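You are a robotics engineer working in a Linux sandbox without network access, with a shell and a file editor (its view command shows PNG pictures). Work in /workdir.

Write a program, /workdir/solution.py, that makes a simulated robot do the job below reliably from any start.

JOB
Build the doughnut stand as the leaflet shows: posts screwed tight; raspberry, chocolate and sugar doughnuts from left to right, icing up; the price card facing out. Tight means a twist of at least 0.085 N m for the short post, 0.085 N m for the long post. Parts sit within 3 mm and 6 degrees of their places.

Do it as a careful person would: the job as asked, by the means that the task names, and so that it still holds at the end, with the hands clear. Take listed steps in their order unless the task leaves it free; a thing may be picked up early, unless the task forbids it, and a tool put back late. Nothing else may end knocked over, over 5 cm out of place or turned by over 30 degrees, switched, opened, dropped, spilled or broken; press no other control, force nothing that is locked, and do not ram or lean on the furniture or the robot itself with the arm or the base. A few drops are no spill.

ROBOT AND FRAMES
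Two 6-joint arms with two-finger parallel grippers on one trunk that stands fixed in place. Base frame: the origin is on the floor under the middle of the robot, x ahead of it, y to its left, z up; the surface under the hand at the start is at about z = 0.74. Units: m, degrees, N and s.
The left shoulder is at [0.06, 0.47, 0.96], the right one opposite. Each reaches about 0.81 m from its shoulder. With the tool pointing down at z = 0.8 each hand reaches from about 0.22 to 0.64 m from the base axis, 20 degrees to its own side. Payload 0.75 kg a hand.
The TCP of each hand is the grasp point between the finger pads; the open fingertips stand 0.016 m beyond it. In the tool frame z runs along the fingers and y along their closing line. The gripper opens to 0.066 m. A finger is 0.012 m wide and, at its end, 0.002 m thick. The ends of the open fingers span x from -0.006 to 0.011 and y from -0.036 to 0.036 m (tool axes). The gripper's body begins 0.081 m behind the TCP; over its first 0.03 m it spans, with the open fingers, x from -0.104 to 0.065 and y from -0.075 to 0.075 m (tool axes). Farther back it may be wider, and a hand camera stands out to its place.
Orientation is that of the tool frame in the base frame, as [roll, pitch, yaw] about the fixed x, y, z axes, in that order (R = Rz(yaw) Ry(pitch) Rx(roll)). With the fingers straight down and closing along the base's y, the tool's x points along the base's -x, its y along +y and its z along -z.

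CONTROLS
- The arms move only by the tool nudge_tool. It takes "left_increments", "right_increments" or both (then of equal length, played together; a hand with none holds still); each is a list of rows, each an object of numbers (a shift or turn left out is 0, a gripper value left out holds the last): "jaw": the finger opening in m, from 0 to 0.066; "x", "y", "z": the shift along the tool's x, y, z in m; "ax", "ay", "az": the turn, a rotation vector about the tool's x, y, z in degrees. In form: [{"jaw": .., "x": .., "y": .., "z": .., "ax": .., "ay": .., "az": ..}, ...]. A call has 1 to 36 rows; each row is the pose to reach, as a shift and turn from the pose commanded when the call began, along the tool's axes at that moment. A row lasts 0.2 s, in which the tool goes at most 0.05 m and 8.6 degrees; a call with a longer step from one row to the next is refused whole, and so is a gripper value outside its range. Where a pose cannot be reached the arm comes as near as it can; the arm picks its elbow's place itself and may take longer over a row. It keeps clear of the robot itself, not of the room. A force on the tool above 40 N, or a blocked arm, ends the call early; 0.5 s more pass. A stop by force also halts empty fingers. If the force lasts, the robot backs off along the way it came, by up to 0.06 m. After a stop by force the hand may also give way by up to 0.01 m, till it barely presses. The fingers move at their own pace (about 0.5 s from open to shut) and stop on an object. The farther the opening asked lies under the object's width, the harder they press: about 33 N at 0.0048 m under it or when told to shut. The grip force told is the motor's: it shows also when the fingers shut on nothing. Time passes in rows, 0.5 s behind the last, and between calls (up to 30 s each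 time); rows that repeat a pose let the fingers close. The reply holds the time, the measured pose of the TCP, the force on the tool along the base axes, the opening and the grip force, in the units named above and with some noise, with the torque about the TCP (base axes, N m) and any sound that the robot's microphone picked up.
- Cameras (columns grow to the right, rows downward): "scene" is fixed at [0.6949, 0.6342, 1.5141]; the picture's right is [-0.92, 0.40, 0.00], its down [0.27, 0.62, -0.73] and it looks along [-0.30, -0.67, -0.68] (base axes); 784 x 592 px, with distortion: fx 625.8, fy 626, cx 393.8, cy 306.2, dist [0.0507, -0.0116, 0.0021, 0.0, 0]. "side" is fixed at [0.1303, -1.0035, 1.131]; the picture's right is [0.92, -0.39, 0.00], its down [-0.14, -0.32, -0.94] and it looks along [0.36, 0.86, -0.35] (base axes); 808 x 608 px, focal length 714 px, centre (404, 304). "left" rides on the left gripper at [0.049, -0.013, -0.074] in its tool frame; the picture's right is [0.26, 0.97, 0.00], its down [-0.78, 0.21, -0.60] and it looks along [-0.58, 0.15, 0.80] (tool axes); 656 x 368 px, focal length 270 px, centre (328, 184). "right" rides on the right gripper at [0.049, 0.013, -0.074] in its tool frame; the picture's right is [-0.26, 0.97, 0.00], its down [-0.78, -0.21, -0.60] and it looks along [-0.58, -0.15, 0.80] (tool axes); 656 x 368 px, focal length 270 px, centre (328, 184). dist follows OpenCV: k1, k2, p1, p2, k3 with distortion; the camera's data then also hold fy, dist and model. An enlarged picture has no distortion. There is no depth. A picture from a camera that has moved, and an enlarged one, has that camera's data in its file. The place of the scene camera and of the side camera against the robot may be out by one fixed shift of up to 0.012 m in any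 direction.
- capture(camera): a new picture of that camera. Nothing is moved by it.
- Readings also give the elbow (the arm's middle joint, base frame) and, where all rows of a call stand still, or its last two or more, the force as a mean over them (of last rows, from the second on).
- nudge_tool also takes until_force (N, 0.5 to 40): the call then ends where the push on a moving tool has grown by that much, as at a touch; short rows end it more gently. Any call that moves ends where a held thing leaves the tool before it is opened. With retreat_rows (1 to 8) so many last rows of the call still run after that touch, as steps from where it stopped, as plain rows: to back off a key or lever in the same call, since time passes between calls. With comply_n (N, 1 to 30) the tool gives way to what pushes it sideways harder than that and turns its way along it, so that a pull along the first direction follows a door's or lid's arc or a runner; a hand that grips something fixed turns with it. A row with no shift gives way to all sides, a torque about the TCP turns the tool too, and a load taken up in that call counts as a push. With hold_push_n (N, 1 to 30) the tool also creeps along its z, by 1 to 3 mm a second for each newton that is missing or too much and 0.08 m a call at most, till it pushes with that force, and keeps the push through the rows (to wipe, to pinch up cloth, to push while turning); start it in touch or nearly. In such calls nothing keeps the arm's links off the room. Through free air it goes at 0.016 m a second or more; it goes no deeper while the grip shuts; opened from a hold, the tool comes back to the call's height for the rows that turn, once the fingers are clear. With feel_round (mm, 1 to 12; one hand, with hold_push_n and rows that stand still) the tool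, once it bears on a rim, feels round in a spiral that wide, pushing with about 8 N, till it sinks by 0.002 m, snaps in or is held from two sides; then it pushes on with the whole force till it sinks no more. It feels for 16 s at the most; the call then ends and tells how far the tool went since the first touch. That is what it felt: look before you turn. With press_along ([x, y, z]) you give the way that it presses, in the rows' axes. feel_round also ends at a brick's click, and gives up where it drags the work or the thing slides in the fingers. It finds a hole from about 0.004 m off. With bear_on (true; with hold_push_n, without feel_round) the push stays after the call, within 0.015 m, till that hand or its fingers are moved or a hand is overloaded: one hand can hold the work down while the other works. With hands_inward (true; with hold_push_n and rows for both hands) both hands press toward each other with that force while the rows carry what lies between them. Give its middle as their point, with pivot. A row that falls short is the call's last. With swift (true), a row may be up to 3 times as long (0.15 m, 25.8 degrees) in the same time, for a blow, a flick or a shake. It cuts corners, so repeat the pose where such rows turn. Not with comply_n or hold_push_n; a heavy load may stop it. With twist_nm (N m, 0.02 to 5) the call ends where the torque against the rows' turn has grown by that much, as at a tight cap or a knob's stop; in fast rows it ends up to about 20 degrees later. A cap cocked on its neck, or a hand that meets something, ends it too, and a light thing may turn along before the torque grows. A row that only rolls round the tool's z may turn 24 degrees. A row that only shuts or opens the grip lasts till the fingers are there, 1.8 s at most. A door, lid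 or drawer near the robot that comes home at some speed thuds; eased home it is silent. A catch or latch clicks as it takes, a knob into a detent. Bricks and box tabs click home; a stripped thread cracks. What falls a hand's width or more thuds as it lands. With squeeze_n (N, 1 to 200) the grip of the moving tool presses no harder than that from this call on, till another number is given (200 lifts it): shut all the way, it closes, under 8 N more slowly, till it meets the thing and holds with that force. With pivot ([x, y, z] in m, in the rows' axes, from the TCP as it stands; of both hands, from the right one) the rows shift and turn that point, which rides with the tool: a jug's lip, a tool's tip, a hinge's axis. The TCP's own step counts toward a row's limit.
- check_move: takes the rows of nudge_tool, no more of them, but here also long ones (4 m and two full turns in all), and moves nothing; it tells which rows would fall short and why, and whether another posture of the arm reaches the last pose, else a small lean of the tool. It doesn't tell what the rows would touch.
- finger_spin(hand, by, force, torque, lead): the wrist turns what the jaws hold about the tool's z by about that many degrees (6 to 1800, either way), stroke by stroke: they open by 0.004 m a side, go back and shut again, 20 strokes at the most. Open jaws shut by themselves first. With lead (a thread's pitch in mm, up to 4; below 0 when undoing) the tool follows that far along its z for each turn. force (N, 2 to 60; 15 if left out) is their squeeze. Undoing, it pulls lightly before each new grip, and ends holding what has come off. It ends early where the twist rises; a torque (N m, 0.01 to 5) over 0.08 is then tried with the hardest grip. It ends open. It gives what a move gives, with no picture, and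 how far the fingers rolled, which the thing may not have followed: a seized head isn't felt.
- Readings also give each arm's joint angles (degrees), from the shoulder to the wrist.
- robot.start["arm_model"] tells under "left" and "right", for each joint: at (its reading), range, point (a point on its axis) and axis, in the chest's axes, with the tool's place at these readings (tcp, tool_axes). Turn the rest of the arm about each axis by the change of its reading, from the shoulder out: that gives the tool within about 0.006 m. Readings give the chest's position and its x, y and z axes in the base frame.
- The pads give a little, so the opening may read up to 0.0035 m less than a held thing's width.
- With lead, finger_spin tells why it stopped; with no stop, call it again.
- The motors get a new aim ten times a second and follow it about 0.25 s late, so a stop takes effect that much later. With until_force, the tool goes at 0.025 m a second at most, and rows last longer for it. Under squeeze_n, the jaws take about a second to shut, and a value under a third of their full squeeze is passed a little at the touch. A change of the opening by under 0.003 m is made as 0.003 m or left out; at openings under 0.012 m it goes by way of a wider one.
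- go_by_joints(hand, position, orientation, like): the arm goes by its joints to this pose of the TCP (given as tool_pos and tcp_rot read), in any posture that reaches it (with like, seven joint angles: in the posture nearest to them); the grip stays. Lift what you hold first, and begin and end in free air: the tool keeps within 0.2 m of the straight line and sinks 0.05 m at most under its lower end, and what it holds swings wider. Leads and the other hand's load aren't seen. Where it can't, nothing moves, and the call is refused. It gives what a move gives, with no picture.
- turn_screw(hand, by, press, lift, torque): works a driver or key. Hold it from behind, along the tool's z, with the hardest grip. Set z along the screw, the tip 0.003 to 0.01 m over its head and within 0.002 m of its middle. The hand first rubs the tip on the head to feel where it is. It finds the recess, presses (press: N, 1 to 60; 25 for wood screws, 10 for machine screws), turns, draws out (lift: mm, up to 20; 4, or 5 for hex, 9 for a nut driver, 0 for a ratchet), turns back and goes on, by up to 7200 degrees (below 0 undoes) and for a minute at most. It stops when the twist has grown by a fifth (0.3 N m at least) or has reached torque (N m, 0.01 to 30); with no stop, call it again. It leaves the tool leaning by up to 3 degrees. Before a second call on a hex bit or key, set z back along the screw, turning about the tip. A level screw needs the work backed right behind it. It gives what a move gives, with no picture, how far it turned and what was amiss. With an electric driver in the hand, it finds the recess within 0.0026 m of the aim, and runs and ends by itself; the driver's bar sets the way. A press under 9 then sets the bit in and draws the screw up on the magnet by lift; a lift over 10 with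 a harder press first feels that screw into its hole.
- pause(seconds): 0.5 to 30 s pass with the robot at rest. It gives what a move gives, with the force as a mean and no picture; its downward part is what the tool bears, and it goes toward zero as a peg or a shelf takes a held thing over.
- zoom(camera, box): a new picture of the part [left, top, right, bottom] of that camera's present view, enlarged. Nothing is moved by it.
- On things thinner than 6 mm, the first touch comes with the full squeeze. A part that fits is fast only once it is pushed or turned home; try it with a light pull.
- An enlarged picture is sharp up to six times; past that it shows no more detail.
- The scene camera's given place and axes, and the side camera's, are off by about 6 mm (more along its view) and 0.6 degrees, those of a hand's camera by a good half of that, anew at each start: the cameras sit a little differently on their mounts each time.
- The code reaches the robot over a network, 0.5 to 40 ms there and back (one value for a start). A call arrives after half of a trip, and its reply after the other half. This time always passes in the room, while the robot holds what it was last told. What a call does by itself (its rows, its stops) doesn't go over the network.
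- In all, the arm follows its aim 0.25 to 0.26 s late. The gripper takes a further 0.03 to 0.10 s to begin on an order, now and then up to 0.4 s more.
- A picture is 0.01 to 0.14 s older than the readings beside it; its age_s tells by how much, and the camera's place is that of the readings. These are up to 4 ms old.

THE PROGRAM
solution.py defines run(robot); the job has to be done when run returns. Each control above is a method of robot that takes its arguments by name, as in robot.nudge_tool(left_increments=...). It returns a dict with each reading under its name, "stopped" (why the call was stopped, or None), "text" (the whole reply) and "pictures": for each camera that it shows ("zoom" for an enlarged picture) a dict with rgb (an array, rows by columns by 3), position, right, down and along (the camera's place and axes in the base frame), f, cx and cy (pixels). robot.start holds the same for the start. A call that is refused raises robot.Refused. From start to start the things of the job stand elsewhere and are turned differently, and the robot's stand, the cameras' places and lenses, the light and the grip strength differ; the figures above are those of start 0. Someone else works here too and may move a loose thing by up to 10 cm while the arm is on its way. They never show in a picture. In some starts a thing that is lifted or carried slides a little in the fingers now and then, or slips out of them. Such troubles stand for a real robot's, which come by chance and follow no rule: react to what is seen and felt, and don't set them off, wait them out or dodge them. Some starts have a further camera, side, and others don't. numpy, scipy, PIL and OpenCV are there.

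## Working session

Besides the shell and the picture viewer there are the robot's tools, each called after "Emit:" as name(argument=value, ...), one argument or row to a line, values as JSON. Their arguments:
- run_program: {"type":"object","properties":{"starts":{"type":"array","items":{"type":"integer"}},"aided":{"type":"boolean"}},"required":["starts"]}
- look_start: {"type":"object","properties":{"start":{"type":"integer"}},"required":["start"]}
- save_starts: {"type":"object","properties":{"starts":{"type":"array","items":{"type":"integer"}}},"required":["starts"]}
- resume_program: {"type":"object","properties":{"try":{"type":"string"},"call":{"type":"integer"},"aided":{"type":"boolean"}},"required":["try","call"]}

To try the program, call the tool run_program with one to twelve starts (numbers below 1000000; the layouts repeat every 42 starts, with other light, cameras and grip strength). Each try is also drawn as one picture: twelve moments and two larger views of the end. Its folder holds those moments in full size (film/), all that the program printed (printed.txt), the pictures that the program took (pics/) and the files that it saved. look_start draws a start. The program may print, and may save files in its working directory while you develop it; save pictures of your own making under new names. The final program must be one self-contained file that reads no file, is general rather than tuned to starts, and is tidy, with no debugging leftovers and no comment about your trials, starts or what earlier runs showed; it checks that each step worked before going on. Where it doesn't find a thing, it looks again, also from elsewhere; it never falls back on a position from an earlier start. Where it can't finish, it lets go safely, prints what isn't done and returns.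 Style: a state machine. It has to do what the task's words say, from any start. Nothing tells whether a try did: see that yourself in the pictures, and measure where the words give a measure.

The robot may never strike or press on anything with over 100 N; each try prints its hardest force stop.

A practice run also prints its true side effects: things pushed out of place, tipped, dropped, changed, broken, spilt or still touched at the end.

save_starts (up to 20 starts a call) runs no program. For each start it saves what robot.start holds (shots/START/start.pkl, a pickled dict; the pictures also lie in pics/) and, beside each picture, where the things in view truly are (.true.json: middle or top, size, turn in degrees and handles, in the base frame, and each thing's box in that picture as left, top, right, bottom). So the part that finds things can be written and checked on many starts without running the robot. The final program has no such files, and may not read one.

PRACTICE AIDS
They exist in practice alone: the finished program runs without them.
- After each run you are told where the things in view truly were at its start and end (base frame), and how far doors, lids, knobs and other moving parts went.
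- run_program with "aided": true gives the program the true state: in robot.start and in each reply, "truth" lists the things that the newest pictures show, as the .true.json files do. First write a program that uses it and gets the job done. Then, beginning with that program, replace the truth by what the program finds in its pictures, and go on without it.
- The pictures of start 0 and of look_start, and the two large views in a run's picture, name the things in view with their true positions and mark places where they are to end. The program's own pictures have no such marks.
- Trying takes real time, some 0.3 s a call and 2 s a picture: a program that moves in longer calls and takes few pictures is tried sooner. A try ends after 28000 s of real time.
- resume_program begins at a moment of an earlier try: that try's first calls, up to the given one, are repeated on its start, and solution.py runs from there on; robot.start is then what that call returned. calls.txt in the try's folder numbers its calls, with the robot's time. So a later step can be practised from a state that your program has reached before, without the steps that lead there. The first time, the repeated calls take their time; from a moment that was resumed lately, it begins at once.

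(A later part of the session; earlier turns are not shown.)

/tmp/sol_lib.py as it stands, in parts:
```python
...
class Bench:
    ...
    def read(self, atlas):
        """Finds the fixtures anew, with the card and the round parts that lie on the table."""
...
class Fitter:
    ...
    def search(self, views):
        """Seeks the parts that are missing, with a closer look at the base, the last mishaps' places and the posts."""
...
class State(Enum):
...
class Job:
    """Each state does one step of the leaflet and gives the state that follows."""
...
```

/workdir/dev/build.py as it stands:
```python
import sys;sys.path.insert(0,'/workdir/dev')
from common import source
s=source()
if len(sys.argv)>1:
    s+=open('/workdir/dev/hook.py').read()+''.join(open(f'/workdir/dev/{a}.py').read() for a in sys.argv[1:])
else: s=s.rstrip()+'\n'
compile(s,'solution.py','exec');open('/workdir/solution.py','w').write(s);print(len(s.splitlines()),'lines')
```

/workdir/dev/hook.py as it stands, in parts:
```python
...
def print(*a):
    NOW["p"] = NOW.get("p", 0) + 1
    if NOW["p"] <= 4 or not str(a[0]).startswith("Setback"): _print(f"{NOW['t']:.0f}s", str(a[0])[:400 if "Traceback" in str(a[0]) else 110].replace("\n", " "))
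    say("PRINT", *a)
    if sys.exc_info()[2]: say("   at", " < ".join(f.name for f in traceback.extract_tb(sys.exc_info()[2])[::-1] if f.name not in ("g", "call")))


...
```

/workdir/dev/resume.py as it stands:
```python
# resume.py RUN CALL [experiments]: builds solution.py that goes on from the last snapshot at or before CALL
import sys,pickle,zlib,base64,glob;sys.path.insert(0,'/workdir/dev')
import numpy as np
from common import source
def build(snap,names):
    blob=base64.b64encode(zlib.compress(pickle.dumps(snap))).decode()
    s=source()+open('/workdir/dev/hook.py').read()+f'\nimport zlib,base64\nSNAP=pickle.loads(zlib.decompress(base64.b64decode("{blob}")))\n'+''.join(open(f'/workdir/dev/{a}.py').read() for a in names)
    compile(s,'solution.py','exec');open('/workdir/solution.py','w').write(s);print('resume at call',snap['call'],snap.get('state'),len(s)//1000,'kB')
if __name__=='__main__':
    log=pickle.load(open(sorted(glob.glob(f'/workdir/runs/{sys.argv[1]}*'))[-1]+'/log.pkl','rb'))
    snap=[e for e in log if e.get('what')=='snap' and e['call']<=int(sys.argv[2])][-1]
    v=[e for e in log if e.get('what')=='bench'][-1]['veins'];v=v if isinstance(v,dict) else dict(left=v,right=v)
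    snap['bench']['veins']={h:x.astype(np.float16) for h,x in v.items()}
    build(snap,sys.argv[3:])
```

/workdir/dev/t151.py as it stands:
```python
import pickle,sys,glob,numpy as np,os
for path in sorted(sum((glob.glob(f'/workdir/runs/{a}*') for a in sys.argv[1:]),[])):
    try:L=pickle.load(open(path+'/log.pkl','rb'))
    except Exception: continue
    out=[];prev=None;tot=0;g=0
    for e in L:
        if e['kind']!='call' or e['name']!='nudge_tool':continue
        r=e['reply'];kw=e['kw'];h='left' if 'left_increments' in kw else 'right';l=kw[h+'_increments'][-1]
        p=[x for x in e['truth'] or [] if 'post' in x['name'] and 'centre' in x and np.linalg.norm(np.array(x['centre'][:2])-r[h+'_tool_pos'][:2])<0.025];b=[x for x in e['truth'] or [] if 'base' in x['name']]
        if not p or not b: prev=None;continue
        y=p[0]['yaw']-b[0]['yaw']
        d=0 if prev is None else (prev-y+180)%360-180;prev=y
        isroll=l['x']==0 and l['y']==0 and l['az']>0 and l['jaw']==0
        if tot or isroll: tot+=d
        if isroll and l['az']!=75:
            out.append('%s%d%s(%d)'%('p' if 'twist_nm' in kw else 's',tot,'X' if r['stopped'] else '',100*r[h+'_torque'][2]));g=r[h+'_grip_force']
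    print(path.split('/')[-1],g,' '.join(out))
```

```bash
cd /workdir; sed -n 1,16p runs/065_start96/trace.txt | cut -c1-150; python3 dev/t151.py 065; (cd dev; python3 judge.py 065); grep -n "Setback" -B6 -A3 runs/065_start96/trace.txt | cut -c1-200; grep -c "roll 50" runs/065_start96/trace.txt
cat > dev/x_base.py <<'EOF'


def _stop(job):
    return State.DONE
Job.posts = _stop
EOF
python3 dev/resume.py 064_start32 229 x_base
```

```text
0s c2 v-1 == call 229 DISCS
0s c2 v-1 ferry
386s c5 v0 pick right disc [660. -84. 740.] tilt 45 az 30
388s c7 v1    fit disc  [ 4.8 -1.3 -2.4 -0.   0.   0. ] s1.00
390s c9 v2    fit disc  [ 0.5 -0.1 -2.1 -0.   0.  -0. ] s1.00
396s c14 v3    held disc [-0.2  0.2 -0. ] [-0.   0.1  0. ] s0.97
396s c14 v3    picked True 0.0565 20.8
396s c14 v3 set_down [508.  60. 740.]
403s c18 v3    press 0.2 of 0.0 [-0.5  0.1]
406s c20 v3 == call 247 DISCS
406s c20 v3 pick left disc [507.5  60.1 740. ] tilt 10 az -40
418s c23 v4    fit disc  [-0.8 -4.  -0.   0.  -0.   0. ] s1.00
420s c25 v5    fit disc  [-0.6  0.2 -0.1  0.   0.  -0. ] s1.00
428s c33 v6    held disc [-0.4 -0.3  0.1] [0. 0. 0.] s1.00
428s c33 v6    picked True 0.0567 21.2
428s c33 v6 fit_disc 2
065_start96 20.7 p1457X(-7) s1457(16) s1458(16) s1458(13) s1458(16) s1459(17) s1459(16) s1459(16) s1459(17) s1459(17) s1459(20)
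065_start96 OK  sb 1 | rasp 1.2 1.3 0.5 post 819 | choc 1.2 2.0 2.6 0.7 | sugar 1.4 0.4 0.4 | card 1.8 z791 yaw 0 t0 | tw [0.085, 0.085, 0.085] t 2178.8
213-1464s c643 v71    veins 37 [ 1.7 -0.5  1.1 -0.2]
214-1473s c650 v71 == call 877 CENTRE
215-1479s c652 v72    veins 20 [ 1.4 -0.5  1.8 -0.1]
216-1479s c652 v72    stack 1 4 chocolate [-1.6 -3.7] true [-2.  -2.3]
217-1486s c654 v73    veins 24 [ 1.7 -0.3  1.4 -0.2]
218-1492s c657 v73 STOP stopped in row 9 (right hand): the held thing left the tool; the commanded pose is now the measured one
219:1492s c657 v73 PRINT Setback in CENTRE: the right arm was stopped: stopped in row 9 (right hand): the held thing left the tool; the commanded pose is now the measured one
220-1492s c657 v73    at send < grip < close_on < retake_ring < centre < work
221-1498s c661 v73 survey
222-1554s c701 v91 find_base
5
resume at call 229 PLACE_BASE 846 kB
```

Emit:
resume_program(
  try="064_start32",
  call=229,
  aided=true,
)

```text
start 32: the program ran to its end; ended at 848 s after 376 calls; force stops 0; side effects: none; picture: runs/066_start32/film.png
truly, at the start (base frame, m): marble stand base middle [0.547, -0.064, 0.762], turned -8.0 degrees; price card middle [0.388, 0.287, 0.775], turned -106.0 degrees; slate disc middle [0.638, 0.091, 0.744], turned -111.0 degrees; mini raspberry doughnut middle [0.435, -0.318, 0.756], turned 90.0 degrees; mini raspberry doughnut middle [0.644, -0.315, 0.756], turned 103.0 degrees; mini raspberry doughnut middle [0.473, -0.522, 0.75], turned -47.0 degrees; slate disc middle [0.401, 0.148, 0.744], turned 178.0 degrees; mini chocolate doughnut middle [0.35, -0.318, 0.756], turned -69.0 degrees; mini chocolate doughnut middle [0.564, -0.223, 0.756], turned -37.0 degrees;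 mini chocolate doughnut middle [0.52, -0.403, 0.756], turned 65.0 degrees; mini chocolate doughnut middle [0.435, -0.233, 0.756], turned 132.0 degrees; slate disc middle [0.508, 0.13, 0.744], turned -120.0 degrees; mini sugar doughnut middle [0.435, -0.403, 0.756], turned -161.0 degrees; mini sugar doughnut middle [0.64, -0.407, 0.756], turned 1.0 degrees; mini sugar doughnut middle [0.52, -0.318, 0.756], turned -27.0 degrees; short post middle [0.542, 0.308, 0.79], turned -109.0 degrees
truly, at the end (base frame, m): marble stand base middle [0.428, 0.112, 0.762], turned 5.0 degrees; price card middle [0.388, 0.287, 0.775], turned -106.0 degrees; slate disc middle [0.511, 0.143, 0.772], turned 4.0 degrees; mini raspberry doughnut middle [0.435, -0.318, 0.756], turned 90.0 degrees; mini raspberry doughnut middle [0.644, -0.315, 0.756], turned 103.0 degrees; mini raspberry doughnut middle [0.473, -0.522, 0.75], turned -47.0 degrees; slate disc middle [0.427, 0.133, 0.772], turned 123.0 degrees; mini chocolate doughnut middle [0.35, -0.318, 0.756], turned -69.0 degrees; mini chocolate doughnut middle [0.564, -0.223, 0.756], turned -37.0 degrees; mini chocolate doughnut middle [0.52, -0.403, 0.756], turned 65.0 degrees; mini chocolate doughnut middle [0.435, -0.233, 0.756], turned 132.0 degrees; slate disc middle [0.342, 0.127, 0.772], turned -123.0 degrees; mini sugar doughnut middle [0.435, -0.403, 0.756], turned -161.0 degrees; mini sugar doughnut middle [0.64, -0.407, 0.756], turned 1.0 degrees; mini sugar doughnut middle [0.52, -0.318, 0.756], turned -27.0 degrees; short post middle [0.542, 0.308, 0.79], turned -109.0 degrees
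423s Setback in PLACE_BASE: the base does not follow the pull
848s Not done: the raspberry place has no tight post. Not done: 3 raspberry doughnuts are not on their post. Not do
calls 376 t 847.6 views 66 cpu 27 MB 373
```

```bash
cd /workdir/dev && grep -n "drag\|hauled\|   base \[\|pick\|fit disc\|held disc" ../runs/066_start32/trace.txt | cut -c1-120 | head -40; cat > t166.py <<'EOF'
import glob,re,numpy as np
rows=[]
for p in sorted(glob.glob('/workdir/runs/0[56]*/trace.txt')):
    if int(p.split('/')[-2][:3])<57:continue
    L=open(p).read().splitlines()
    for i,l in enumerate(L):
        m=re.search(r'v(\d+) +stack (\d) (\d) (\w+) \[(.*?)\] true \[(.*?)\]',l)
        if not m:continue
        v=re.search(r'v(\d+) +veins (\d+) \[(.*?)\]',L[i-1])
        if not v:continue
        glance='veins' in L[i-2] and re.search(r'v(\d+)',L[i-2])[1]==str(int(v[1])-1)
        e=np.array(m[5].split(),float)-np.array(m[6].split(),float)
        rows.append((int(v[2]),np.hypot(*e),int(m[2]),int(m[3]),glance,abs(float(v[3].split()[2])),p.split('/')[-2],int(m[1])))
A=np.array([r[:6] for r in rows],float);print(len(A))
def show(n,s):
    if s.any():print(n,s.sum(),'rms %.2f'%np.sqrt((A[s,1]**2).mean()),'>1.5: %d'%(A[s,1]>1.5).sum(),'max %.1f'%A[s,1].max())
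for lo,hi in((0,25),(25,35),(35,50),(50,80),(80,999)):show(('patches',lo,hi),(A[:,0]>=lo)&(A[:,0]<hi)&(A[:,4]==0))
show('glance',A[:,4]==1)
for s in range(3):
    for n in range(1,5):show(('stud',s,'ring',n),(A[:,2]==s)&(A[:,3]==n))
for lo,hi in((0,.3),(.3,.6),(.6,1),(1,9)):show(('dz',lo,hi),(A[:,5]>=lo)&(A[:,5]<hi))
print([r for r in rows if r[1]>1.7].__repr__().replace('np.float64',''))
EOF
python3 t166.py; grep -n "def track" -B2 -A14 ../src/50_stand.py; grep -n "def match_veins\|def fit_veins\|def veins" -A45 ../src/50_stand.py | head -90
```

```text
2:0s c2 v-1 drag right [-42.4  42.4   0. ] tilt 20
4:361s c22 v0    hauled [499.3 -31.8 793.3] [7.2, -7.9, -6.9] 0.0053
8:367s c27 v1    base [500.4 -54.2] 1
10:367s c27 v1 drag right [-42.4  42.4   0. ] tilt 20
12:392s c48 v2    hauled [495.1 -27.  794.4] [8.9, -7.5, -1.0] 0.0053
16:398s c53 v3    base [495.8 -49.7] 2
18:398s c53 v3 drag right [-35.4  35.4   0. ] tilt 20
20:417s c68 v4    hauled [493.9 -25.8 792.5] [11.0, -2.1, -6.3] 0.0053
25:423s c73 v5    at drag < place_base < work
35:528s c137 v33 drag right [-34.6  20.    0. ] tilt 0
37:560s c164 v34    hauled [391.  -17.  791.6] [9.8, -8.3, -3.5] 0.0055
41:566s c169 v35    base [476.1 -40.8] 1
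43:566s c169 v35 drag left [-25.   43.3   0. ] tilt 35
45:594s c186 v36    hauled [448.8  20.8 796.3] [8.6, -17.1, -4.9] 0.0055
49:602s c191 v37    base [455.5  -2.2] 4
52:610s c193 v38 pick left disc [400. 144. 740.] tilt 0 az -40
53:613s c195 v39    fit disc  [ 1.9 -0.2  0.2 -0.  -0.   0. ] s1.00
54:614s c197 v40    fit disc  [-0.2  0.4  0.2 -0.  -0.   0. ] s1.00
55:620s c202 v41    held disc [ 0.1 -0.7 -0.5] [-0. -0. -0.] s0.98
56:620s c202 v41    picked True 0.0567 23.2
61:634s c210 v42 pick left disc [508. 128. 740.] tilt 0 az -40
62:638s c212 v43    fit disc  [ 0.2 -2.3  0.2 -0.  -0.  -0. ] s1.00
63:640s c214 v44    fit disc  [-0.   0.   0.2 -0.  -0.   0. ] s1.00
64:647s c221 v45    held disc [ 1.6 -0.6 -0.8] [ 0.  -0.2 -0. ] s0.98
65:647s c221 v45    picked True 0.0559 22.9
69:658s c227 v45 drag left [-15.5  58.    0. ] tilt 20
71:677s c242 v46    hauled [440.3  76.  793.3] [5.8, -16.1, -5.1] 0.0053
75:685s c247 v47    base [441.8  52.9] 4
77:685s c247 v47 drag left [-15.5  58.    0. ] tilt 0
79:704s c264 v48    hauled [430.1 132.3 792.1] [6.3, -17.7, -3.5] 0.0055
83:711s c269 v49    base [428.4 108. ] 5
85:711s c269 v49 pick left disc [327.6 404.4 740. ] tilt 0 az -10
86:716s c271 v50    fit disc  [ 0.8 -0.   0.1  0.  -0.  -0. ] s1.00
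87:717s c273 v51    fit disc  [ 0.  -0.2  0.2  0.  -0.  -0. ] s0.97
88:724s c279 v52    held disc [ 1.5 -0.7 -0.9] [ 0.   0.2 -0. ] s1.00
89:724s c279 v52    picked True 0.0556 23.4
91:728s c281 v53    held disc [ 0.5 -0.1 -0.5] [ 0.  -0.3 -0. ] s0.98
96:740s c295 v53 pick left disc [448.6 400.4 740. ] tilt 0 az 10
97:744s c297 v54    fit disc  [ 0.4  0.5  0.2 -0.  -0.  -0. ] s0.99
98:746s c299 v55    fit disc  [ 0.3 -0.   0.2  0.  -0.   0. ] s0.93
523
('patches', 0, 25) 21 rms 1.24 >1.5: 5 max 2.2
('patches', 25, 35) 35 rms 1.12 >1.5: 6 max 2.3
('patches', 35, 50) 76 rms 1.00 >1.5: 8 max 1.9
('patches', 50, 80) 249 rms 0.96 >1.5: 26 max 2.1
('patches', 80, 999) 138 rms 0.98 >1.5: 14 max 2.3
glance 4 rms 0.88 >1.5: 0 max 1.0
('stud', 0, 'ring', 1) 48 rms 0.92 >1.5: 2 max 1.6
('stud', 0, 'ring', 2) 43 rms 0.93 >1.5: 4 max 1.9
('stud', 0, 'ring', 3) 73 rms 1.06 >1.5: 8 max 2.3
('stud', 1, 'ring', 1) 56 rms 1.12 >1.5: 10 max 2.3
('stud', 1, 'ring', 2) 39 rms 0.83 >1.5: 3 max 1.6
('stud', 1, 'ring', 3) 49 rms 1.04 >1.5: 7 max 2.0
('stud', 1, 'ring', 4) 76 rms 0.99 >1.5: 10 max 2.1
('stud', 2, 'ring', 1) 36 rms 1.00 >1.5: 4 max 1.9
('stud', 2, 'ring', 2) 38 rms 0.83 >1.5: 3 max 1.9
('stud', 2, 'ring', 3) 65 rms 1.01 >1.5: 8 max 2.1
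('dz', 0, 0.3) 165 rms 0.91 >1.5: 10 max 2.1
('dz', 0.3, 0.6) 133 rms 0.94 >1.5: 11 max 2.3
('dz', 0.6, 1) 128 rms 1.03 >1.5: 20 max 2.3
('dz', 1, 9) 97 rms 1.13 >1.5: 18 max 2.1
[(76, (1.772004514666935), 1, 1, False, 0.8, '057_start61', 109), (51, (1.8357559750685817), 1, 1, False, 0.2, '057_start66', 102), (116, (1.9235384061671343), 0, 2, False, 1.2, '057_start67', 91), (41, (1.746424919657298), 1, 4, False, 2.6, '057_start67', 118), (35, (1.746424919657298), 0, 3, False, 0.6, '057_start71', 107), (23, (1.8384776310850237), 0, 2, False, 0.4, '058_start89', 179), (98, (2.302172886644268), 1, 1, False, 0.6, '058_start92', 142), (109, (1.9924858845171276), 1, 1, False, 0.9, '058_start92', 144), (102, (2.23606797749979), 1, 1, False, 0.9, '058_start92', 146), (66, (1.7029386365926402), 1, 4, False, 0.9, '058_start92', 175), (83, (1.8788294228055935), 2, 2, False, 0.5, '058_start92', 193), (48, (1.7804493814764857), 0, 3, False, 1.0, '058_start96', 234), (48, (1.91049731745428), 0, 3, False, 1.2, '058_start96', 236), (23, (2.0), 1, 3, False, 1.4, '058_start96', 255), (23, (1.9104973174542799), 1, 4, False, 1.4, '058_start96', 260), (26, (2.118962010041709), 1, 4, False, 1.2, '058_start96', 264), (79, (1.897366596101028), 2, 1, False, 0.1, '058_start96', 273), (70, (2.121320343559643), 2, 3, False, 0.5, '058_start96', 291), (69, (2.1023796041628637), 2, 3, False, 0.2, '058_start96', 304), (63, (1.9026297590440449), 2, 3, False, 1.5, '059_start101', 170), (53, (1.711724276862369), 2, 3, False, 0.6, '059_start101', 184), (102, (1.7492855684535902), 1, 1, False, 0.7, '059_start92', 160), (79, (1.769180601295413), 1, 3, False, 0.6, '059_start92', 180), (101, (1.972308292331602), 0, 3, False, 1.9, '059_start96', 133), (24, (1.70293863659264), 1, 3, False, 1.3, '059_start96', 157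), (28, (2.280350850198276), 0, 3, False, 0.5, '059_start97', 112), (23, (2.1633307652783937), 0, 3, False, 0.7, '059_start97', 187), (28, (1.8027756377319948), 1, 4, False, 0.7, '059_start97', 188), (72, (1.70293863659264), 2, 3, False, 0.2, '059_start97', 189), (26, (1.7888543819998317), 1, 3, False, 1.7, '065_start96', 123), (27, (1.886796226411321), 1, 3, False, 1.8, '065_start96', 130)]
39:def match_veins(view, camera, veins, reach):
40-    """Points of the marble and their pixels, by matching patches of its veins."""
41-    image, weight = (np.pad(layer, reach) for layer in vein_image(view, camera))
42-    half, points, seen = 16, [], []
43-    for i in range(half + 20, veins.shape[0] - half - 20, half):
44-        for j in range(half + 20, veins.shape[1] - half - 20, half):
45-            patch = veins[i - half:i + half + 1, j - half:j + half + 1]
46-            window = np.s_[i - half:i + half + 1 + 2 * reach, j - half:j + half + 1 + 2 * reach]
47-            if np.isnan(patch).any() or patch.std() < 0.02 or weight[window].sum() < 0.95 * patch.size:
48-                continue
49-            match = cv2.matchTemplate(image[window], patch, cv2.TM_CCOEFF_NORMED)
50-            a, b = np.unravel_index(match.argmax(), match.shape)
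51-            if match[a, b] < 0.75 or not (0 < a < 2 * reach and 0 < b < 2 * reach):
52-                continue
53-            near = match[a - 1:a + 2, b - 1:b + 2]
54-            mixed = (near[2, 2] + near[0, 0] - near[0, 2] - near[2, 0]) / 4
55-            curve = [[near[0, 1] - 2 * near[1, 1] + near[2, 1], mixed], [mixed, near[1, 0] - 2 * near[1, 1] + near[1, 2]]]
56-            if np.linalg.eigvalsh(curve)[1] > -0.004:
57-                continue
58-            fine = np.linalg.solve(curve, [(near[0, 1] - near[2, 1]) / 2, (near[1, 0] - near[1, 2]) / 2])
59-            points.append(VEIN_GRID[i, j])
60-            seen.append(VEIN_GRID[i, j] + np.r_[np.array([a, b]) - reach + np.clip(fine, -1, 1), 0.0] * VEIN_CELL)
61-    return np.array(points), view.project(np.reshape(seen, (-1, 3)), camera)
62-
63-
64:def fit_veins(view, guess, veins, spread, reaches):
65-    """The slab's pose that makes its veins fit the view, and the number of patches that agree."""
66-    spread, state, camera, agreeing = np.asarray(spread, float), np.zeros(6), view.pose, 0
67-    for reach in reaches:
68-        points, pixels = match_veins(view, inverse(guess @ from_twist(state * spread)) @ camera, veins, reach)
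69-        if len(points) < 6:
70-            return guess, 0
71-
72-        def residuals(x, noise):
73-            placed = apply(guess @ from_twist(x * spread), points)
74-            scaled = (view.project(placed, camera) - pixels).ravel() / noise
75-            return np.r_[np.sign(scaled) * np.sqrt(np.log1p(scaled ** 2)), x]
76-
77-        fine = 0.3 * view.focal / 270
78-        for noise in (0.5 * reach * fine, fine):
79-            fit = least_squares(residuals, state, args=(noise,), method="lm", max_nfev=150)
80-            state = fit.x
81-        agreeing = int(np.sum(np.abs(fit.fun[:-6]).reshape(-1, 2).max(1) < 1.5))
82-    return guess @ from_twist(state * spread), agreeing
83-
84-
85-def fingertip_edges(views):
86-    """Points along the two fingertips, and the pixels and normals of their edges in the views."""
87-    sample = views[0]
88-    brightest = np.max([view.smooth.mean(2) for view in views], axis=0)
89-    mount = sample.arm.mount()
90-    points, hits, normals = [], [], []
91-    for side in (-1, 1):
92-        tips = np.array([[x, side * WIDE_OPEN / 2, FINGERTIP[2]] for x in np.linspace(0.001, 0.006, 5)])
93-        pixels = sample.project(tips, mount)
94-        along = (pixels[-1] - pixels[0]) / np.linalg.norm(pixels[-1] - pixels[0])
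95-        normal = np.array([along[1], -along[0]]) * side
96-        steps = np.arange(-14, 14.1, 0.5)
97-        profile = sample.sample(brightest, pixels[:, None] + steps[None, :, None] * normal).mean(0)
98-        rise = np.gradient(profile)
99-        top = int(np.clip(rise.argmax(), 3, len(steps) - 4))
100-        edge = np.average(steps[top - 3:top + 4], weights=np.maximum(rise[top - 3:top + 4], 1e-6))
101-        points.append(tips[2])
102-        hits.append(pixels[2] + edge * normal)
103-        normals.append(normal)
104-    return np.array(points), np.array(hits), np.array(normals)
105-
106-
107-ERROR_SPREAD = np.array([1.0, 1.0, 1.0, 3.0, 3.0, 3.0, 0.1, 0.15, 0.3, 0.004, 0.004, 0.006, 0.4, 0.4, 0.4])
108-SIGHTING_NOISE = np.array([0.00025, 0.00025, 0.0005, 0.12, 0.12, 0.06])
109-
```

```bash
cd /workdir && python3 dev/build.py && awk 'length>130{print FILENAME": "FNR}' solution.py; python3 -m pyflakes solution.py 2>&1 | head -5; grep -n "open(\|pickle\|truth\|import" solution.py; rm -rf src_067; cp -r src src_067; cp solution.py dev/solution_067.txt; diff dev/solution_060.txt solution.py
```

```text
2815 lines
python3.13: No module named pyflakes
2:from enum import Enum, auto
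3:from itertools import product
5:import cv2
6:import numpy as np
7:from scipy import ndimage
8:from scipy.optimize import least_squares
9:from scipy.spatial.transform import Rotation
2a3
> from itertools import product
251c252
<         self.opening = reply[self.hand + "_opening"]
---
>         self.opening, self.grip_force = reply[self.hand + "_opening"], reply[self.hand + "_grip_force"]
1249c1250
<     def fit(self, views, guess, spread, rough=True):
---
>     def fit(self, views, guess, spread, rough=True, whole=False):
1254c1255
<                               keep=self.is_clear) for shift in shifts), key=lambda fit: fit[1])
---
>                               keep=None if whole else self.is_clear) for shift in shifts), key=lambda fit: fit[1])
1380c1381
<         self.card_in_slot = self.inspected = False
---
>         self.base_sticks = self.card_in_slot = self.inspected = False
1784a1786,1787
> DRAG_MARGINS = ((0.016, -0.008), (0.008, 0.01), (0.003, 0.04))      # to the fixtures, and beyond the table's edge
> EASY_STRAIN = 0.32
1820a1824,1829
> def strain(arm, places, ways):
>     """A measure of how far an arm gives under a pull: hardly along itself, but much sideways when it is stretched out."""
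>     reach = places - planar(arm.shoulder)
>     return np.abs((ways * np.conj(reach)).imag * reach)
> 
> 
1838,1839c1847,1848
<     def __init__(self, arms, bench, margin, overhang):
<         self.arms, self.bench, self.margin = arms, bench, margin
---
>     def __init__(self, arms, bench, margin, overhang, most_strain):
>         self.arms, self.bench, self.margin, self.most_strain = arms, bench, margin, most_strain
1868c1877
<         """Whether one arm with one grip reaches both ends of a pull."""
---
>         """Whether one arm with one grip reaches both ends of a pull, and has the strength for it."""
1870a1880
>             strong = strain(arm, starts, self.ways) < self.most_strain
1874c1884
<                 can |= (np.abs(starts - wrist) < 0.575)[..., None] & (np.abs(ends - wrist[..., None]) < 0.575)
---
>                 can |= (strong & (np.abs(starts - wrist) < 0.575))[..., None] & (np.abs(ends - wrist[..., None]) < 0.575)
1911,1912c1921,1922
<     for margin, overhang in ((0.016, -0.008), (0.008, 0.01), (0.003, 0.04)):
<         search = DragSearch(arms, bench, margin, overhang)
---
>     for margins, most_strain in product(DRAG_MARGINS, [EASY_STRAIN] * bench.base_sticks + [np.inf]):
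>         search = DragSearch(arms, bench, *margins, most_strain)
1916c1926,1927
<             grip = drag_grip(arms, bench, stud, shift)
---
>             strong = [arm for arm in arms if strain(arm, planar(bench.stand.place(STUDS[stud])), way) < most_strain]
>             grip = drag_grip(strong, bench, stud, shift)
1932c1943
< PROOF_TWISTS = 10 * (TIGHT,) + 3 * (0.07,) + 3 * (0.055,)   # a weak grip slips before the wrist feels the whole twist
---
> PROOF_TWISTS = 14 * (TIGHT,) + 3 * (0.07,) + 3 * (0.055,)   # a weak grip slips before the wrist feels the whole twist
2090,2091c2101,2107
<         """Fits a part to the views; gives how far from its last known place it lies."""
<         if thing.is_round and self.bench.lies_flat(thing):
---
>         """Fits a part to the views; gives how far from its last known place it lies.
> 
>         Seen at a glancing angle, a disc's size tells its distance better than the table's height does.
>         """
>         is_flat = thing.is_round and self.bench.lies_flat(thing)
>         glancing = is_flat and thing.kind == "disc" and lean(self.arm.tool[:3, 2]) > 15.0
>         if is_flat:
2093c2109
<             spread = (0.01, 0.01, 0.0001, 0.01, 0.01, 0.01)
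---
>             spread = (0.01, 0.01, 0.003 if glancing else 0.0001, 0.01, 0.01, 0.01)
2100c2116
<         found, support = thing.fit(views, thing.pose, spread, rough)
---
>         found, support = thing.fit(views, thing.pose, spread, rough, whole=glancing)
2102a2119,2120
>         if glancing and rough:
>             found = levelled(found, thing.place[2])
2143c2161,2162
<         if self.measure(thing, views, rough=True) > 0.008:
---
>         moved = self.measure(thing, views, rough=True)
>         if moved > 0.008 or arm.joints_for(thing.grip_pose(rotation) @ pose(min(moved, 0.002) * UP)) is None:
2262a2282
>             self.bench.base_sticks = True
2382c2402
<         for _ in range(3):
---
>         for _ in range(5):
2384c2404,2406
<             arm.roll(35, pace=2.5)
---
>             pace = np.interp(arm.grip_force, (23, POST_SQUEEZE), (0.5, 2.5))    # a weak grip twists harder at a slow pace
>             for _ in range(2):
>                 arm.roll(17, pace)
2568,2569c2590,2591
< MOST_STEPS, MOST_SETBACKS, MOST_REMOVALS = 200, 12, 7
< RING_TOLERANCES = (0.0016, 0.0016, 0.0018, 0.0021, np.inf)     # for one attempt after the other
---
> MOST_STEPS, MOST_SETBACKS, MOST_REMOVALS = 240, 18, 7
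> RING_TOLERANCES = (0.0014, 0.0014, 0.0016, 0.0018, 0.0021, np.inf)     # for one attempt after the other
```

Emit:
run_program(
  starts=[131,132,133,134,135],
)

```text
start 131: the program ran to its end; ended at 1784 s after 1169 calls; force stops 0; side effects: none; picture: runs/067_start131/film.png
truly, at the start (base frame, m): marble stand base middle [0.427, 0.074, 0.762], turned -59.0 degrees; price card middle [0.357, 0.316, 0.775], turned -105.0 degrees; slate disc middle [0.513, 0.502, 0.744], turned 26.0 degrees; mini raspberry doughnut middle [0.472, -0.222, 0.756], turned 90.0 degrees; mini raspberry doughnut middle [0.706, -0.252, 0.752], turned -166.0 degrees; mini raspberry doughnut middle [0.399, -0.4, 0.75], turned -65.0 degrees; slate disc middle [0.411, 0.495, 0.744], turned -145.0 degrees; mini chocolate doughnut middle [0.387, -0.223, 0.756], turned -69.0 degrees; mini chocolate doughnut middle [0.557, -0.137, 0.756], turned -2.0 degrees; mini chocolate doughnut middle [0.557, -0.307, 0.756], turned 65.0 degrees; mini chocolate doughnut middle [0.472, -0.137, 0.756], turned 132.0 degrees; slate disc middle [0.615, 0.152, 0.744], turned 87.0 degrees; mini sugar doughnut middle [0.472, -0.307, 0.756], turned -161.0 degrees; mini sugar doughnut middle [0.688, -0.355, 0.754], turned -101.0 degrees; mini sugar doughnut middle [0.557, -0.222, 0.756], turned -27.0 degrees; short post middle [0.606, 0.375, 0.79], turned -91.0 degrees
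truly, at the end (base frame, m): marble stand base middle [0.354, 0.067, 0.762], turned -89.0 degrees; price card middle [0.306, 0.065, 0.791], turned -88.0 degrees; slate disc middle [0.374, 0.152, 0.772], turned -43.0 degrees; mini raspberry doughnut middle [0.374, 0.152, 0.787], turned 95.0 degrees; mini raspberry doughnut middle [0.374, 0.153, 0.829], turned -135.0 degrees; mini raspberry doughnut middle [0.374, 0.152, 0.808], turned -156.0 degrees; slate disc middle [0.376, 0.068, 0.772], turned 175.0 degrees; mini chocolate doughnut middle [0.377, 0.066, 0.85], turned -87.0 degrees; mini chocolate doughnut middle [0.376, 0.067, 0.829], turned 8.0 degrees; mini chocolate doughnut middle [0.377, 0.067, 0.808], turned 105.0 degrees; mini chocolate doughnut middle [0.376, 0.068, 0.787], turned 152.0 degrees; slate disc middle [0.378, -0.018, 0.772], turned 78.0 degrees; mini sugar doughnut middle [0.379, -0.018, 0.787], turned -119.0 degrees; mini sugar doughnut middle [0.378, -0.018, 0.829], turned -9.0 degrees; mini sugar doughnut middle [0.379, -0.017, 0.808], turned 14.0 degrees; short post middle [0.374, 0.152, 0.819], turned -176.0 degrees
The doughnut stand is built.

start 132: the program ran to its end; ended at 2062 s after 1364 calls; force stops 0; side effects: none; picture: runs/067_start132/film.png
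truly, at the start (base frame, m): marble stand base middle [0.506, 0.078, 0.762], turned -98.0 degrees; price card middle [0.395, 0.361, 0.775], turned -96.0 degrees; slate disc middle [0.632, 0.324, 0.744], turned 6.0 degrees; mini raspberry doughnut middle [0.427, -0.264, 0.756], turned 91.0 degrees; mini raspberry doughnut middle [0.597, -0.262, 0.756], turned 158.0 degrees; mini raspberry doughnut middle [0.289, -0.398, 0.753], turned 131.0 degrees; slate disc middle [0.416, 0.515, 0.744], turned 32.0 degrees; mini chocolate doughnut middle [0.342, -0.265, 0.756], turned -68.0 degrees; mini chocolate doughnut middle [0.511, -0.178, 0.756], turned -1.0 degrees; mini chocolate doughnut middle [0.513, -0.348, 0.756], turned 66.0 degrees; mini chocolate doughnut middle [0.426, -0.179, 0.756], turned 133.0 degrees; slate disc middle [0.362, 0.151, 0.744], turned -111.0 degrees; mini sugar doughnut middle [0.413, -0.384, 0.756], turned -28.0 degrees; mini sugar doughnut middle [0.628, -0.397, 0.755], turned 34.0 degrees; mini sugar doughnut middle [0.512, -0.263, 0.756], turned -26.0 degrees; short post middle [0.541, 0.38, 0.79], turned -98.0 degrees
truly, at the end (base frame, m): marble stand base middle [0.436, 0.149, 0.762], turned -99.0 degrees; price card middle [0.389, 0.157, 0.791], turned -99.0 degrees; slate disc middle [0.443, 0.062, 0.772], turned 27.0 degrees; mini raspberry doughnut middle [0.471, 0.229, 0.808], turned 115.0 degrees; mini raspberry doughnut middle [0.47, 0.231, 0.829], turned -160.0 degrees; mini raspberry doughnut middle [0.471, 0.229, 0.787], turned 102.0 degrees; slate disc middle [0.471, 0.229, 0.772], turned -37.0 degrees; mini chocolate doughnut middle [0.457, 0.145, 0.808], turned -47.0 degrees; mini chocolate doughnut middle [0.457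, 0.146, 0.829], turned 41.0 degrees; mini chocolate doughnut middle [0.457, 0.145, 0.85], turned 107.0 degrees; mini chocolate doughnut middle [0.457, 0.145, 0.787], turned 156.0 degrees; slate disc middle [0.458, 0.145, 0.772], turned -111.0 degrees; mini sugar doughnut middle [0.443, 0.062, 0.829], turned 133.0 degrees; mini sugar doughnut middle [0.444, 0.061, 0.787], turned 158.0 degrees; mini sugar doughnut middle [0.444, 0.062, 0.808], turned -6.0 degrees; short post middle [0.471, 0.229, 0.819], turned -150.0 degrees
Setback in DOUGHNUTS: the left arm was stopped: stopped in row 7 (left hand): the held thing left the tool; the commanded pose is now the measured one
Setback in DOUGHNUTS: the sugar is not where it was
The doughnut stand is built.

start 133: the program ran to its end; ended at 1793 s after 1192 calls; force stops 0; side effects: none; picture: runs/067_start133/film.png
truly, at the start (base frame, m): marble stand base middle [0.413, -0.001, 0.762], turned -18.0 degrees; price card middle [0.278, 0.232, 0.775], turned -96.0 degrees; slate disc middle [0.439, 0.501, 0.744], turned 42.0 degrees; mini raspberry doughnut middle [0.395, -0.313, 0.756], turned 98.0 degrees; mini raspberry doughnut middle [0.563, -0.288, 0.756], turned 165.0 degrees; mini raspberry doughnut middle [0.303, -0.44, 0.756], turned -37.0 degrees; slate disc middle [0.655, 0.409, 0.744], turned 114.0 degrees; mini chocolate doughnut middle [0.311, -0.325, 0.756], turned -61.0 degrees; mini chocolate doughnut middle [0.466, -0.216, 0.756], turned 6.0 degrees; mini chocolate doughnut middle [0.491, -0.384, 0.756], turned 73.0 degrees; mini chocolate doughnut middle [0.382, -0.228, 0.756], turned 140.0 degrees; slate disc middle [0.409, 0.163, 0.744], turned 16.0 degrees; mini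 sugar doughnut middle [0.407, -0.397, 0.756], turned -153.0 degrees; mini sugar doughnut middle [0.612, -0.422, 0.754], turned -62.0 degrees; mini sugar doughnut middle [0.479, -0.3, 0.756], turned -19.0 degrees; short post middle [0.48, 0.334, 0.79], turned -60.0 degrees
truly, at the end (base frame, m): marble stand base middle [0.384, 0.076, 0.762], turned 1.0 degrees; price card middle [0.384, 0.028, 0.791], turned 1.0 degrees; slate disc middle [0.383, 0.099, 0.772], turned -57.0 degrees; mini raspberry doughnut middle [0.298, 0.097, 0.808], turned 121.0 degrees; mini raspberry doughnut middle [0.298, 0.097, 0.787], turned -154.0 degrees; mini raspberry doughnut middle [0.299, 0.096, 0.829], turned 133.0 degrees; slate disc middle [0.468, 0.101, 0.772], turned 4.0 degrees; mini chocolate doughnut middle [0.384, 0.098, 0.808], turned -2.0 degrees; mini chocolate doughnut middle [0.384, 0.099, 0.829], turned 47.0 degrees; mini chocolate doughnut middle [0.383, 0.099, 0.85], turned 123.0 degrees; mini chocolate doughnut middle [0.382, 0.097, 0.787], turned -167.0 degrees; slate disc middle [0.298, 0.097, 0.772], turned -14.0 degrees; mini sugar doughnut middle [0.468, 0.1, 0.808], turned -174.0 degrees; mini sugar doughnut middle [0.468, 0.101, 0.829], turned -3.0 degrees; mini sugar doughnut middle [0.468, 0.101, 0.787], turned -47.0 degrees; short post middle [0.298, 0.096, 0.819], turned -118.0 degrees
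The doughnut stand is built.

start 134: the program ran to its end; ended at 2057 s after 1272 calls; force stops 0; side effects: none; picture: runs/067_start134/film.png
truly, at the start (base frame, m): marble stand base middle [0.473, -0.047, 0.762], turned 1.0 degrees; price card middle [0.352, 0.331, 0.775], turned -61.0 degrees; slate disc middle [0.362, 0.13, 0.744], turned 28.0 degrees; mini raspberry doughnut middle [0.398, -0.275, 0.756], turned 90.0 degrees; mini raspberry doughnut middle [0.568, -0.275, 0.756], turned 157.0 degrees; mini raspberry doughnut middle [0.389, -0.5, 0.75], turned 55.0 degrees; slate disc middle [0.525, 0.113, 0.744], turned -130.0 degrees; mini chocolate doughnut middle [0.313, -0.275, 0.756], turned -69.0 degrees; mini chocolate doughnut middle [0.481, -0.177, 0.756], turned -174.0 degrees; mini chocolate doughnut middle [0.483, -0.36, 0.756], turned 65.0 degrees; mini chocolate doughnut middle [0.398, -0.19, 0.756], turned 132.0 degrees; slate disc middle [0.264, 0.028, 0.744], turned -37.0 degrees; mini sugar doughnut middle [0.381, -0.381, 0.756], turned -180.0 degrees; mini sugar doughnut middle [0.712, -0.296, 0.75], turned -152.0 degrees; mini sugar doughnut middle [0.483, -0.275, 0.756], turned -27.0 degrees; short post middle [0.581, 0.282, 0.79], turned -67.0 degrees
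truly, at the end (base frame, m): marble stand base middle [0.422, 0.096, 0.762], turned 10.0 degrees; price card middle [0.43, 0.048, 0.791], turned 10.0 degrees; slate disc middle [0.418, 0.118, 0.772], turned -12.0 degrees; mini raspberry doughnut middle [0.334, 0.103, 0.808], turned -158.0 degrees; mini raspberry doughnut middle [0.334, 0.103, 0.787], turned -160.0 degrees; mini raspberry doughnut middle [0.335, 0.103, 0.829], turned -119.0 degrees; slate disc middle [0.334, 0.103, 0.772], turned -150.0 degrees; mini chocolate doughnut middle [0.417, 0.117, 0.808], turned -5.0 degrees; mini chocolate doughnut middle [0.416, 0.118, 0.829], turned -130.0 degrees; mini chocolate doughnut middle [0.418, 0.118, 0.85], turned 64.0 degrees; mini chocolate doughnut middle [0.417, 0.118, 0.787], turned -165.0 degrees; slate disc middle [0.501, 0.133, 0.772], turned 45.0 degrees; mini sugar doughnut middle [0.501, 0.132, 0.808], turned 159.0 degrees; mini sugar doughnut middle [0.502, 0.133, 0.829], turned -22.0 degrees; mini sugar doughnut middle [0.502, 0.133, 0.787], turned -46.0 degrees; short post middle [0.334, 0.103, 0.819], turned -129.0 degrees
Setback in PLACE_BASE: the right arm was stopped: stopped in row 8 (right hand): the held thing left the tool; the commanded pose is now the measured one
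Setback in DOUGHNUTS: the chocolate is not where it was
The doughnut stand is built.

start 135: the program ran to its end; ended at 1959 s after 1261 calls; force stops 0; side effects: none; picture: runs/067_start135/film.png
truly, at the start (base frame, m): marble stand base middle [0.459, 0.008, 0.762], turned 33.0 degrees; price card middle [0.436, 0.243, 0.775], turned -90.0 degrees; slate disc middle [0.525, 0.476, 0.744], turned 17.0 degrees; mini raspberry doughnut middle [0.398, -0.294, 0.756], turned 94.0 degrees; mini raspberry doughnut middle [0.594, -0.286, 0.756], turned -161.0 degrees; mini raspberry doughnut middle [0.296, -0.44, 0.754], turned 3.0 degrees; slate disc middle [0.34, 0.243, 0.744], turned -82.0 degrees; mini chocolate doughnut middle [0.313, -0.3, 0.756], turned -65.0 degrees; mini chocolate doughnut middle [0.477, -0.204, 0.756], turned 2.0 degrees; mini chocolate doughnut middle [0.488, -0.373, 0.756], turned 69.0 degrees; mini chocolate doughnut middle [0.392, -0.209, 0.756], turned 136.0 degrees; slate disc middle [0.455, 0.359, 0.744], turned -167.0 degrees; mini sugar doughnut middle [0.403, -0.379, 0.756], turned -157.0 degrees; mini sugar doughnut middle [0.66, -0.434, 0.75], turned -47.0 degrees; mini sugar doughnut middle [0.482, -0.289, 0.756], turned -23.0 degrees; short post middle [0.545, 0.324, 0.79], turned -90.0 degrees
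truly, at the end (base frame, m): marble stand base middle [0.388, 0.071, 0.762], turned 4.0 degrees; price card middle [0.392, 0.023, 0.791], turned 4.0 degrees; slate disc middle [0.472, 0.099, 0.772], turned -69.0 degrees; mini raspberry doughnut middle [0.301, 0.085, 0.829], turned 119.0 degrees; mini raspberry doughnut middle [0.303, 0.087, 0.787], turned -115.0 degrees; mini raspberry doughnut middle [0.302, 0.086, 0.808], turned -161.0 degrees; slate disc middle [0.387, 0.092, 0.772], turned -139.0 degrees; mini chocolate doughnut middle [0.387, 0.093, 0.808], turned -6.0 degrees; mini chocolate doughnut middle [0.386, 0.092, 0.829], turned 55.0 degrees; mini chocolate doughnut middle [0.387, 0.093, 0.85], turned 77.0 degrees; mini chocolate doughnut middle [0.386, 0.092, 0.787], turned 157.0 degrees; slate disc middle [0.303, 0.087, 0.772], turned 137.0 degrees; mini sugar doughnut middle [0.471, 0.098, 0.808], turned -172.0 degrees; mini sugar doughnut middle [0.472, 0.099, 0.829], turned -40.0 degrees; mini sugar doughnut middle [0.471, 0.099, 0.787], turned -40.0 degrees; short post middle [0.472, 0.099, 0.819], turned 175.0 degrees
Setback in DOUGHNUTS: the chocolate is not where it was
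The doughnut stand is built.
```

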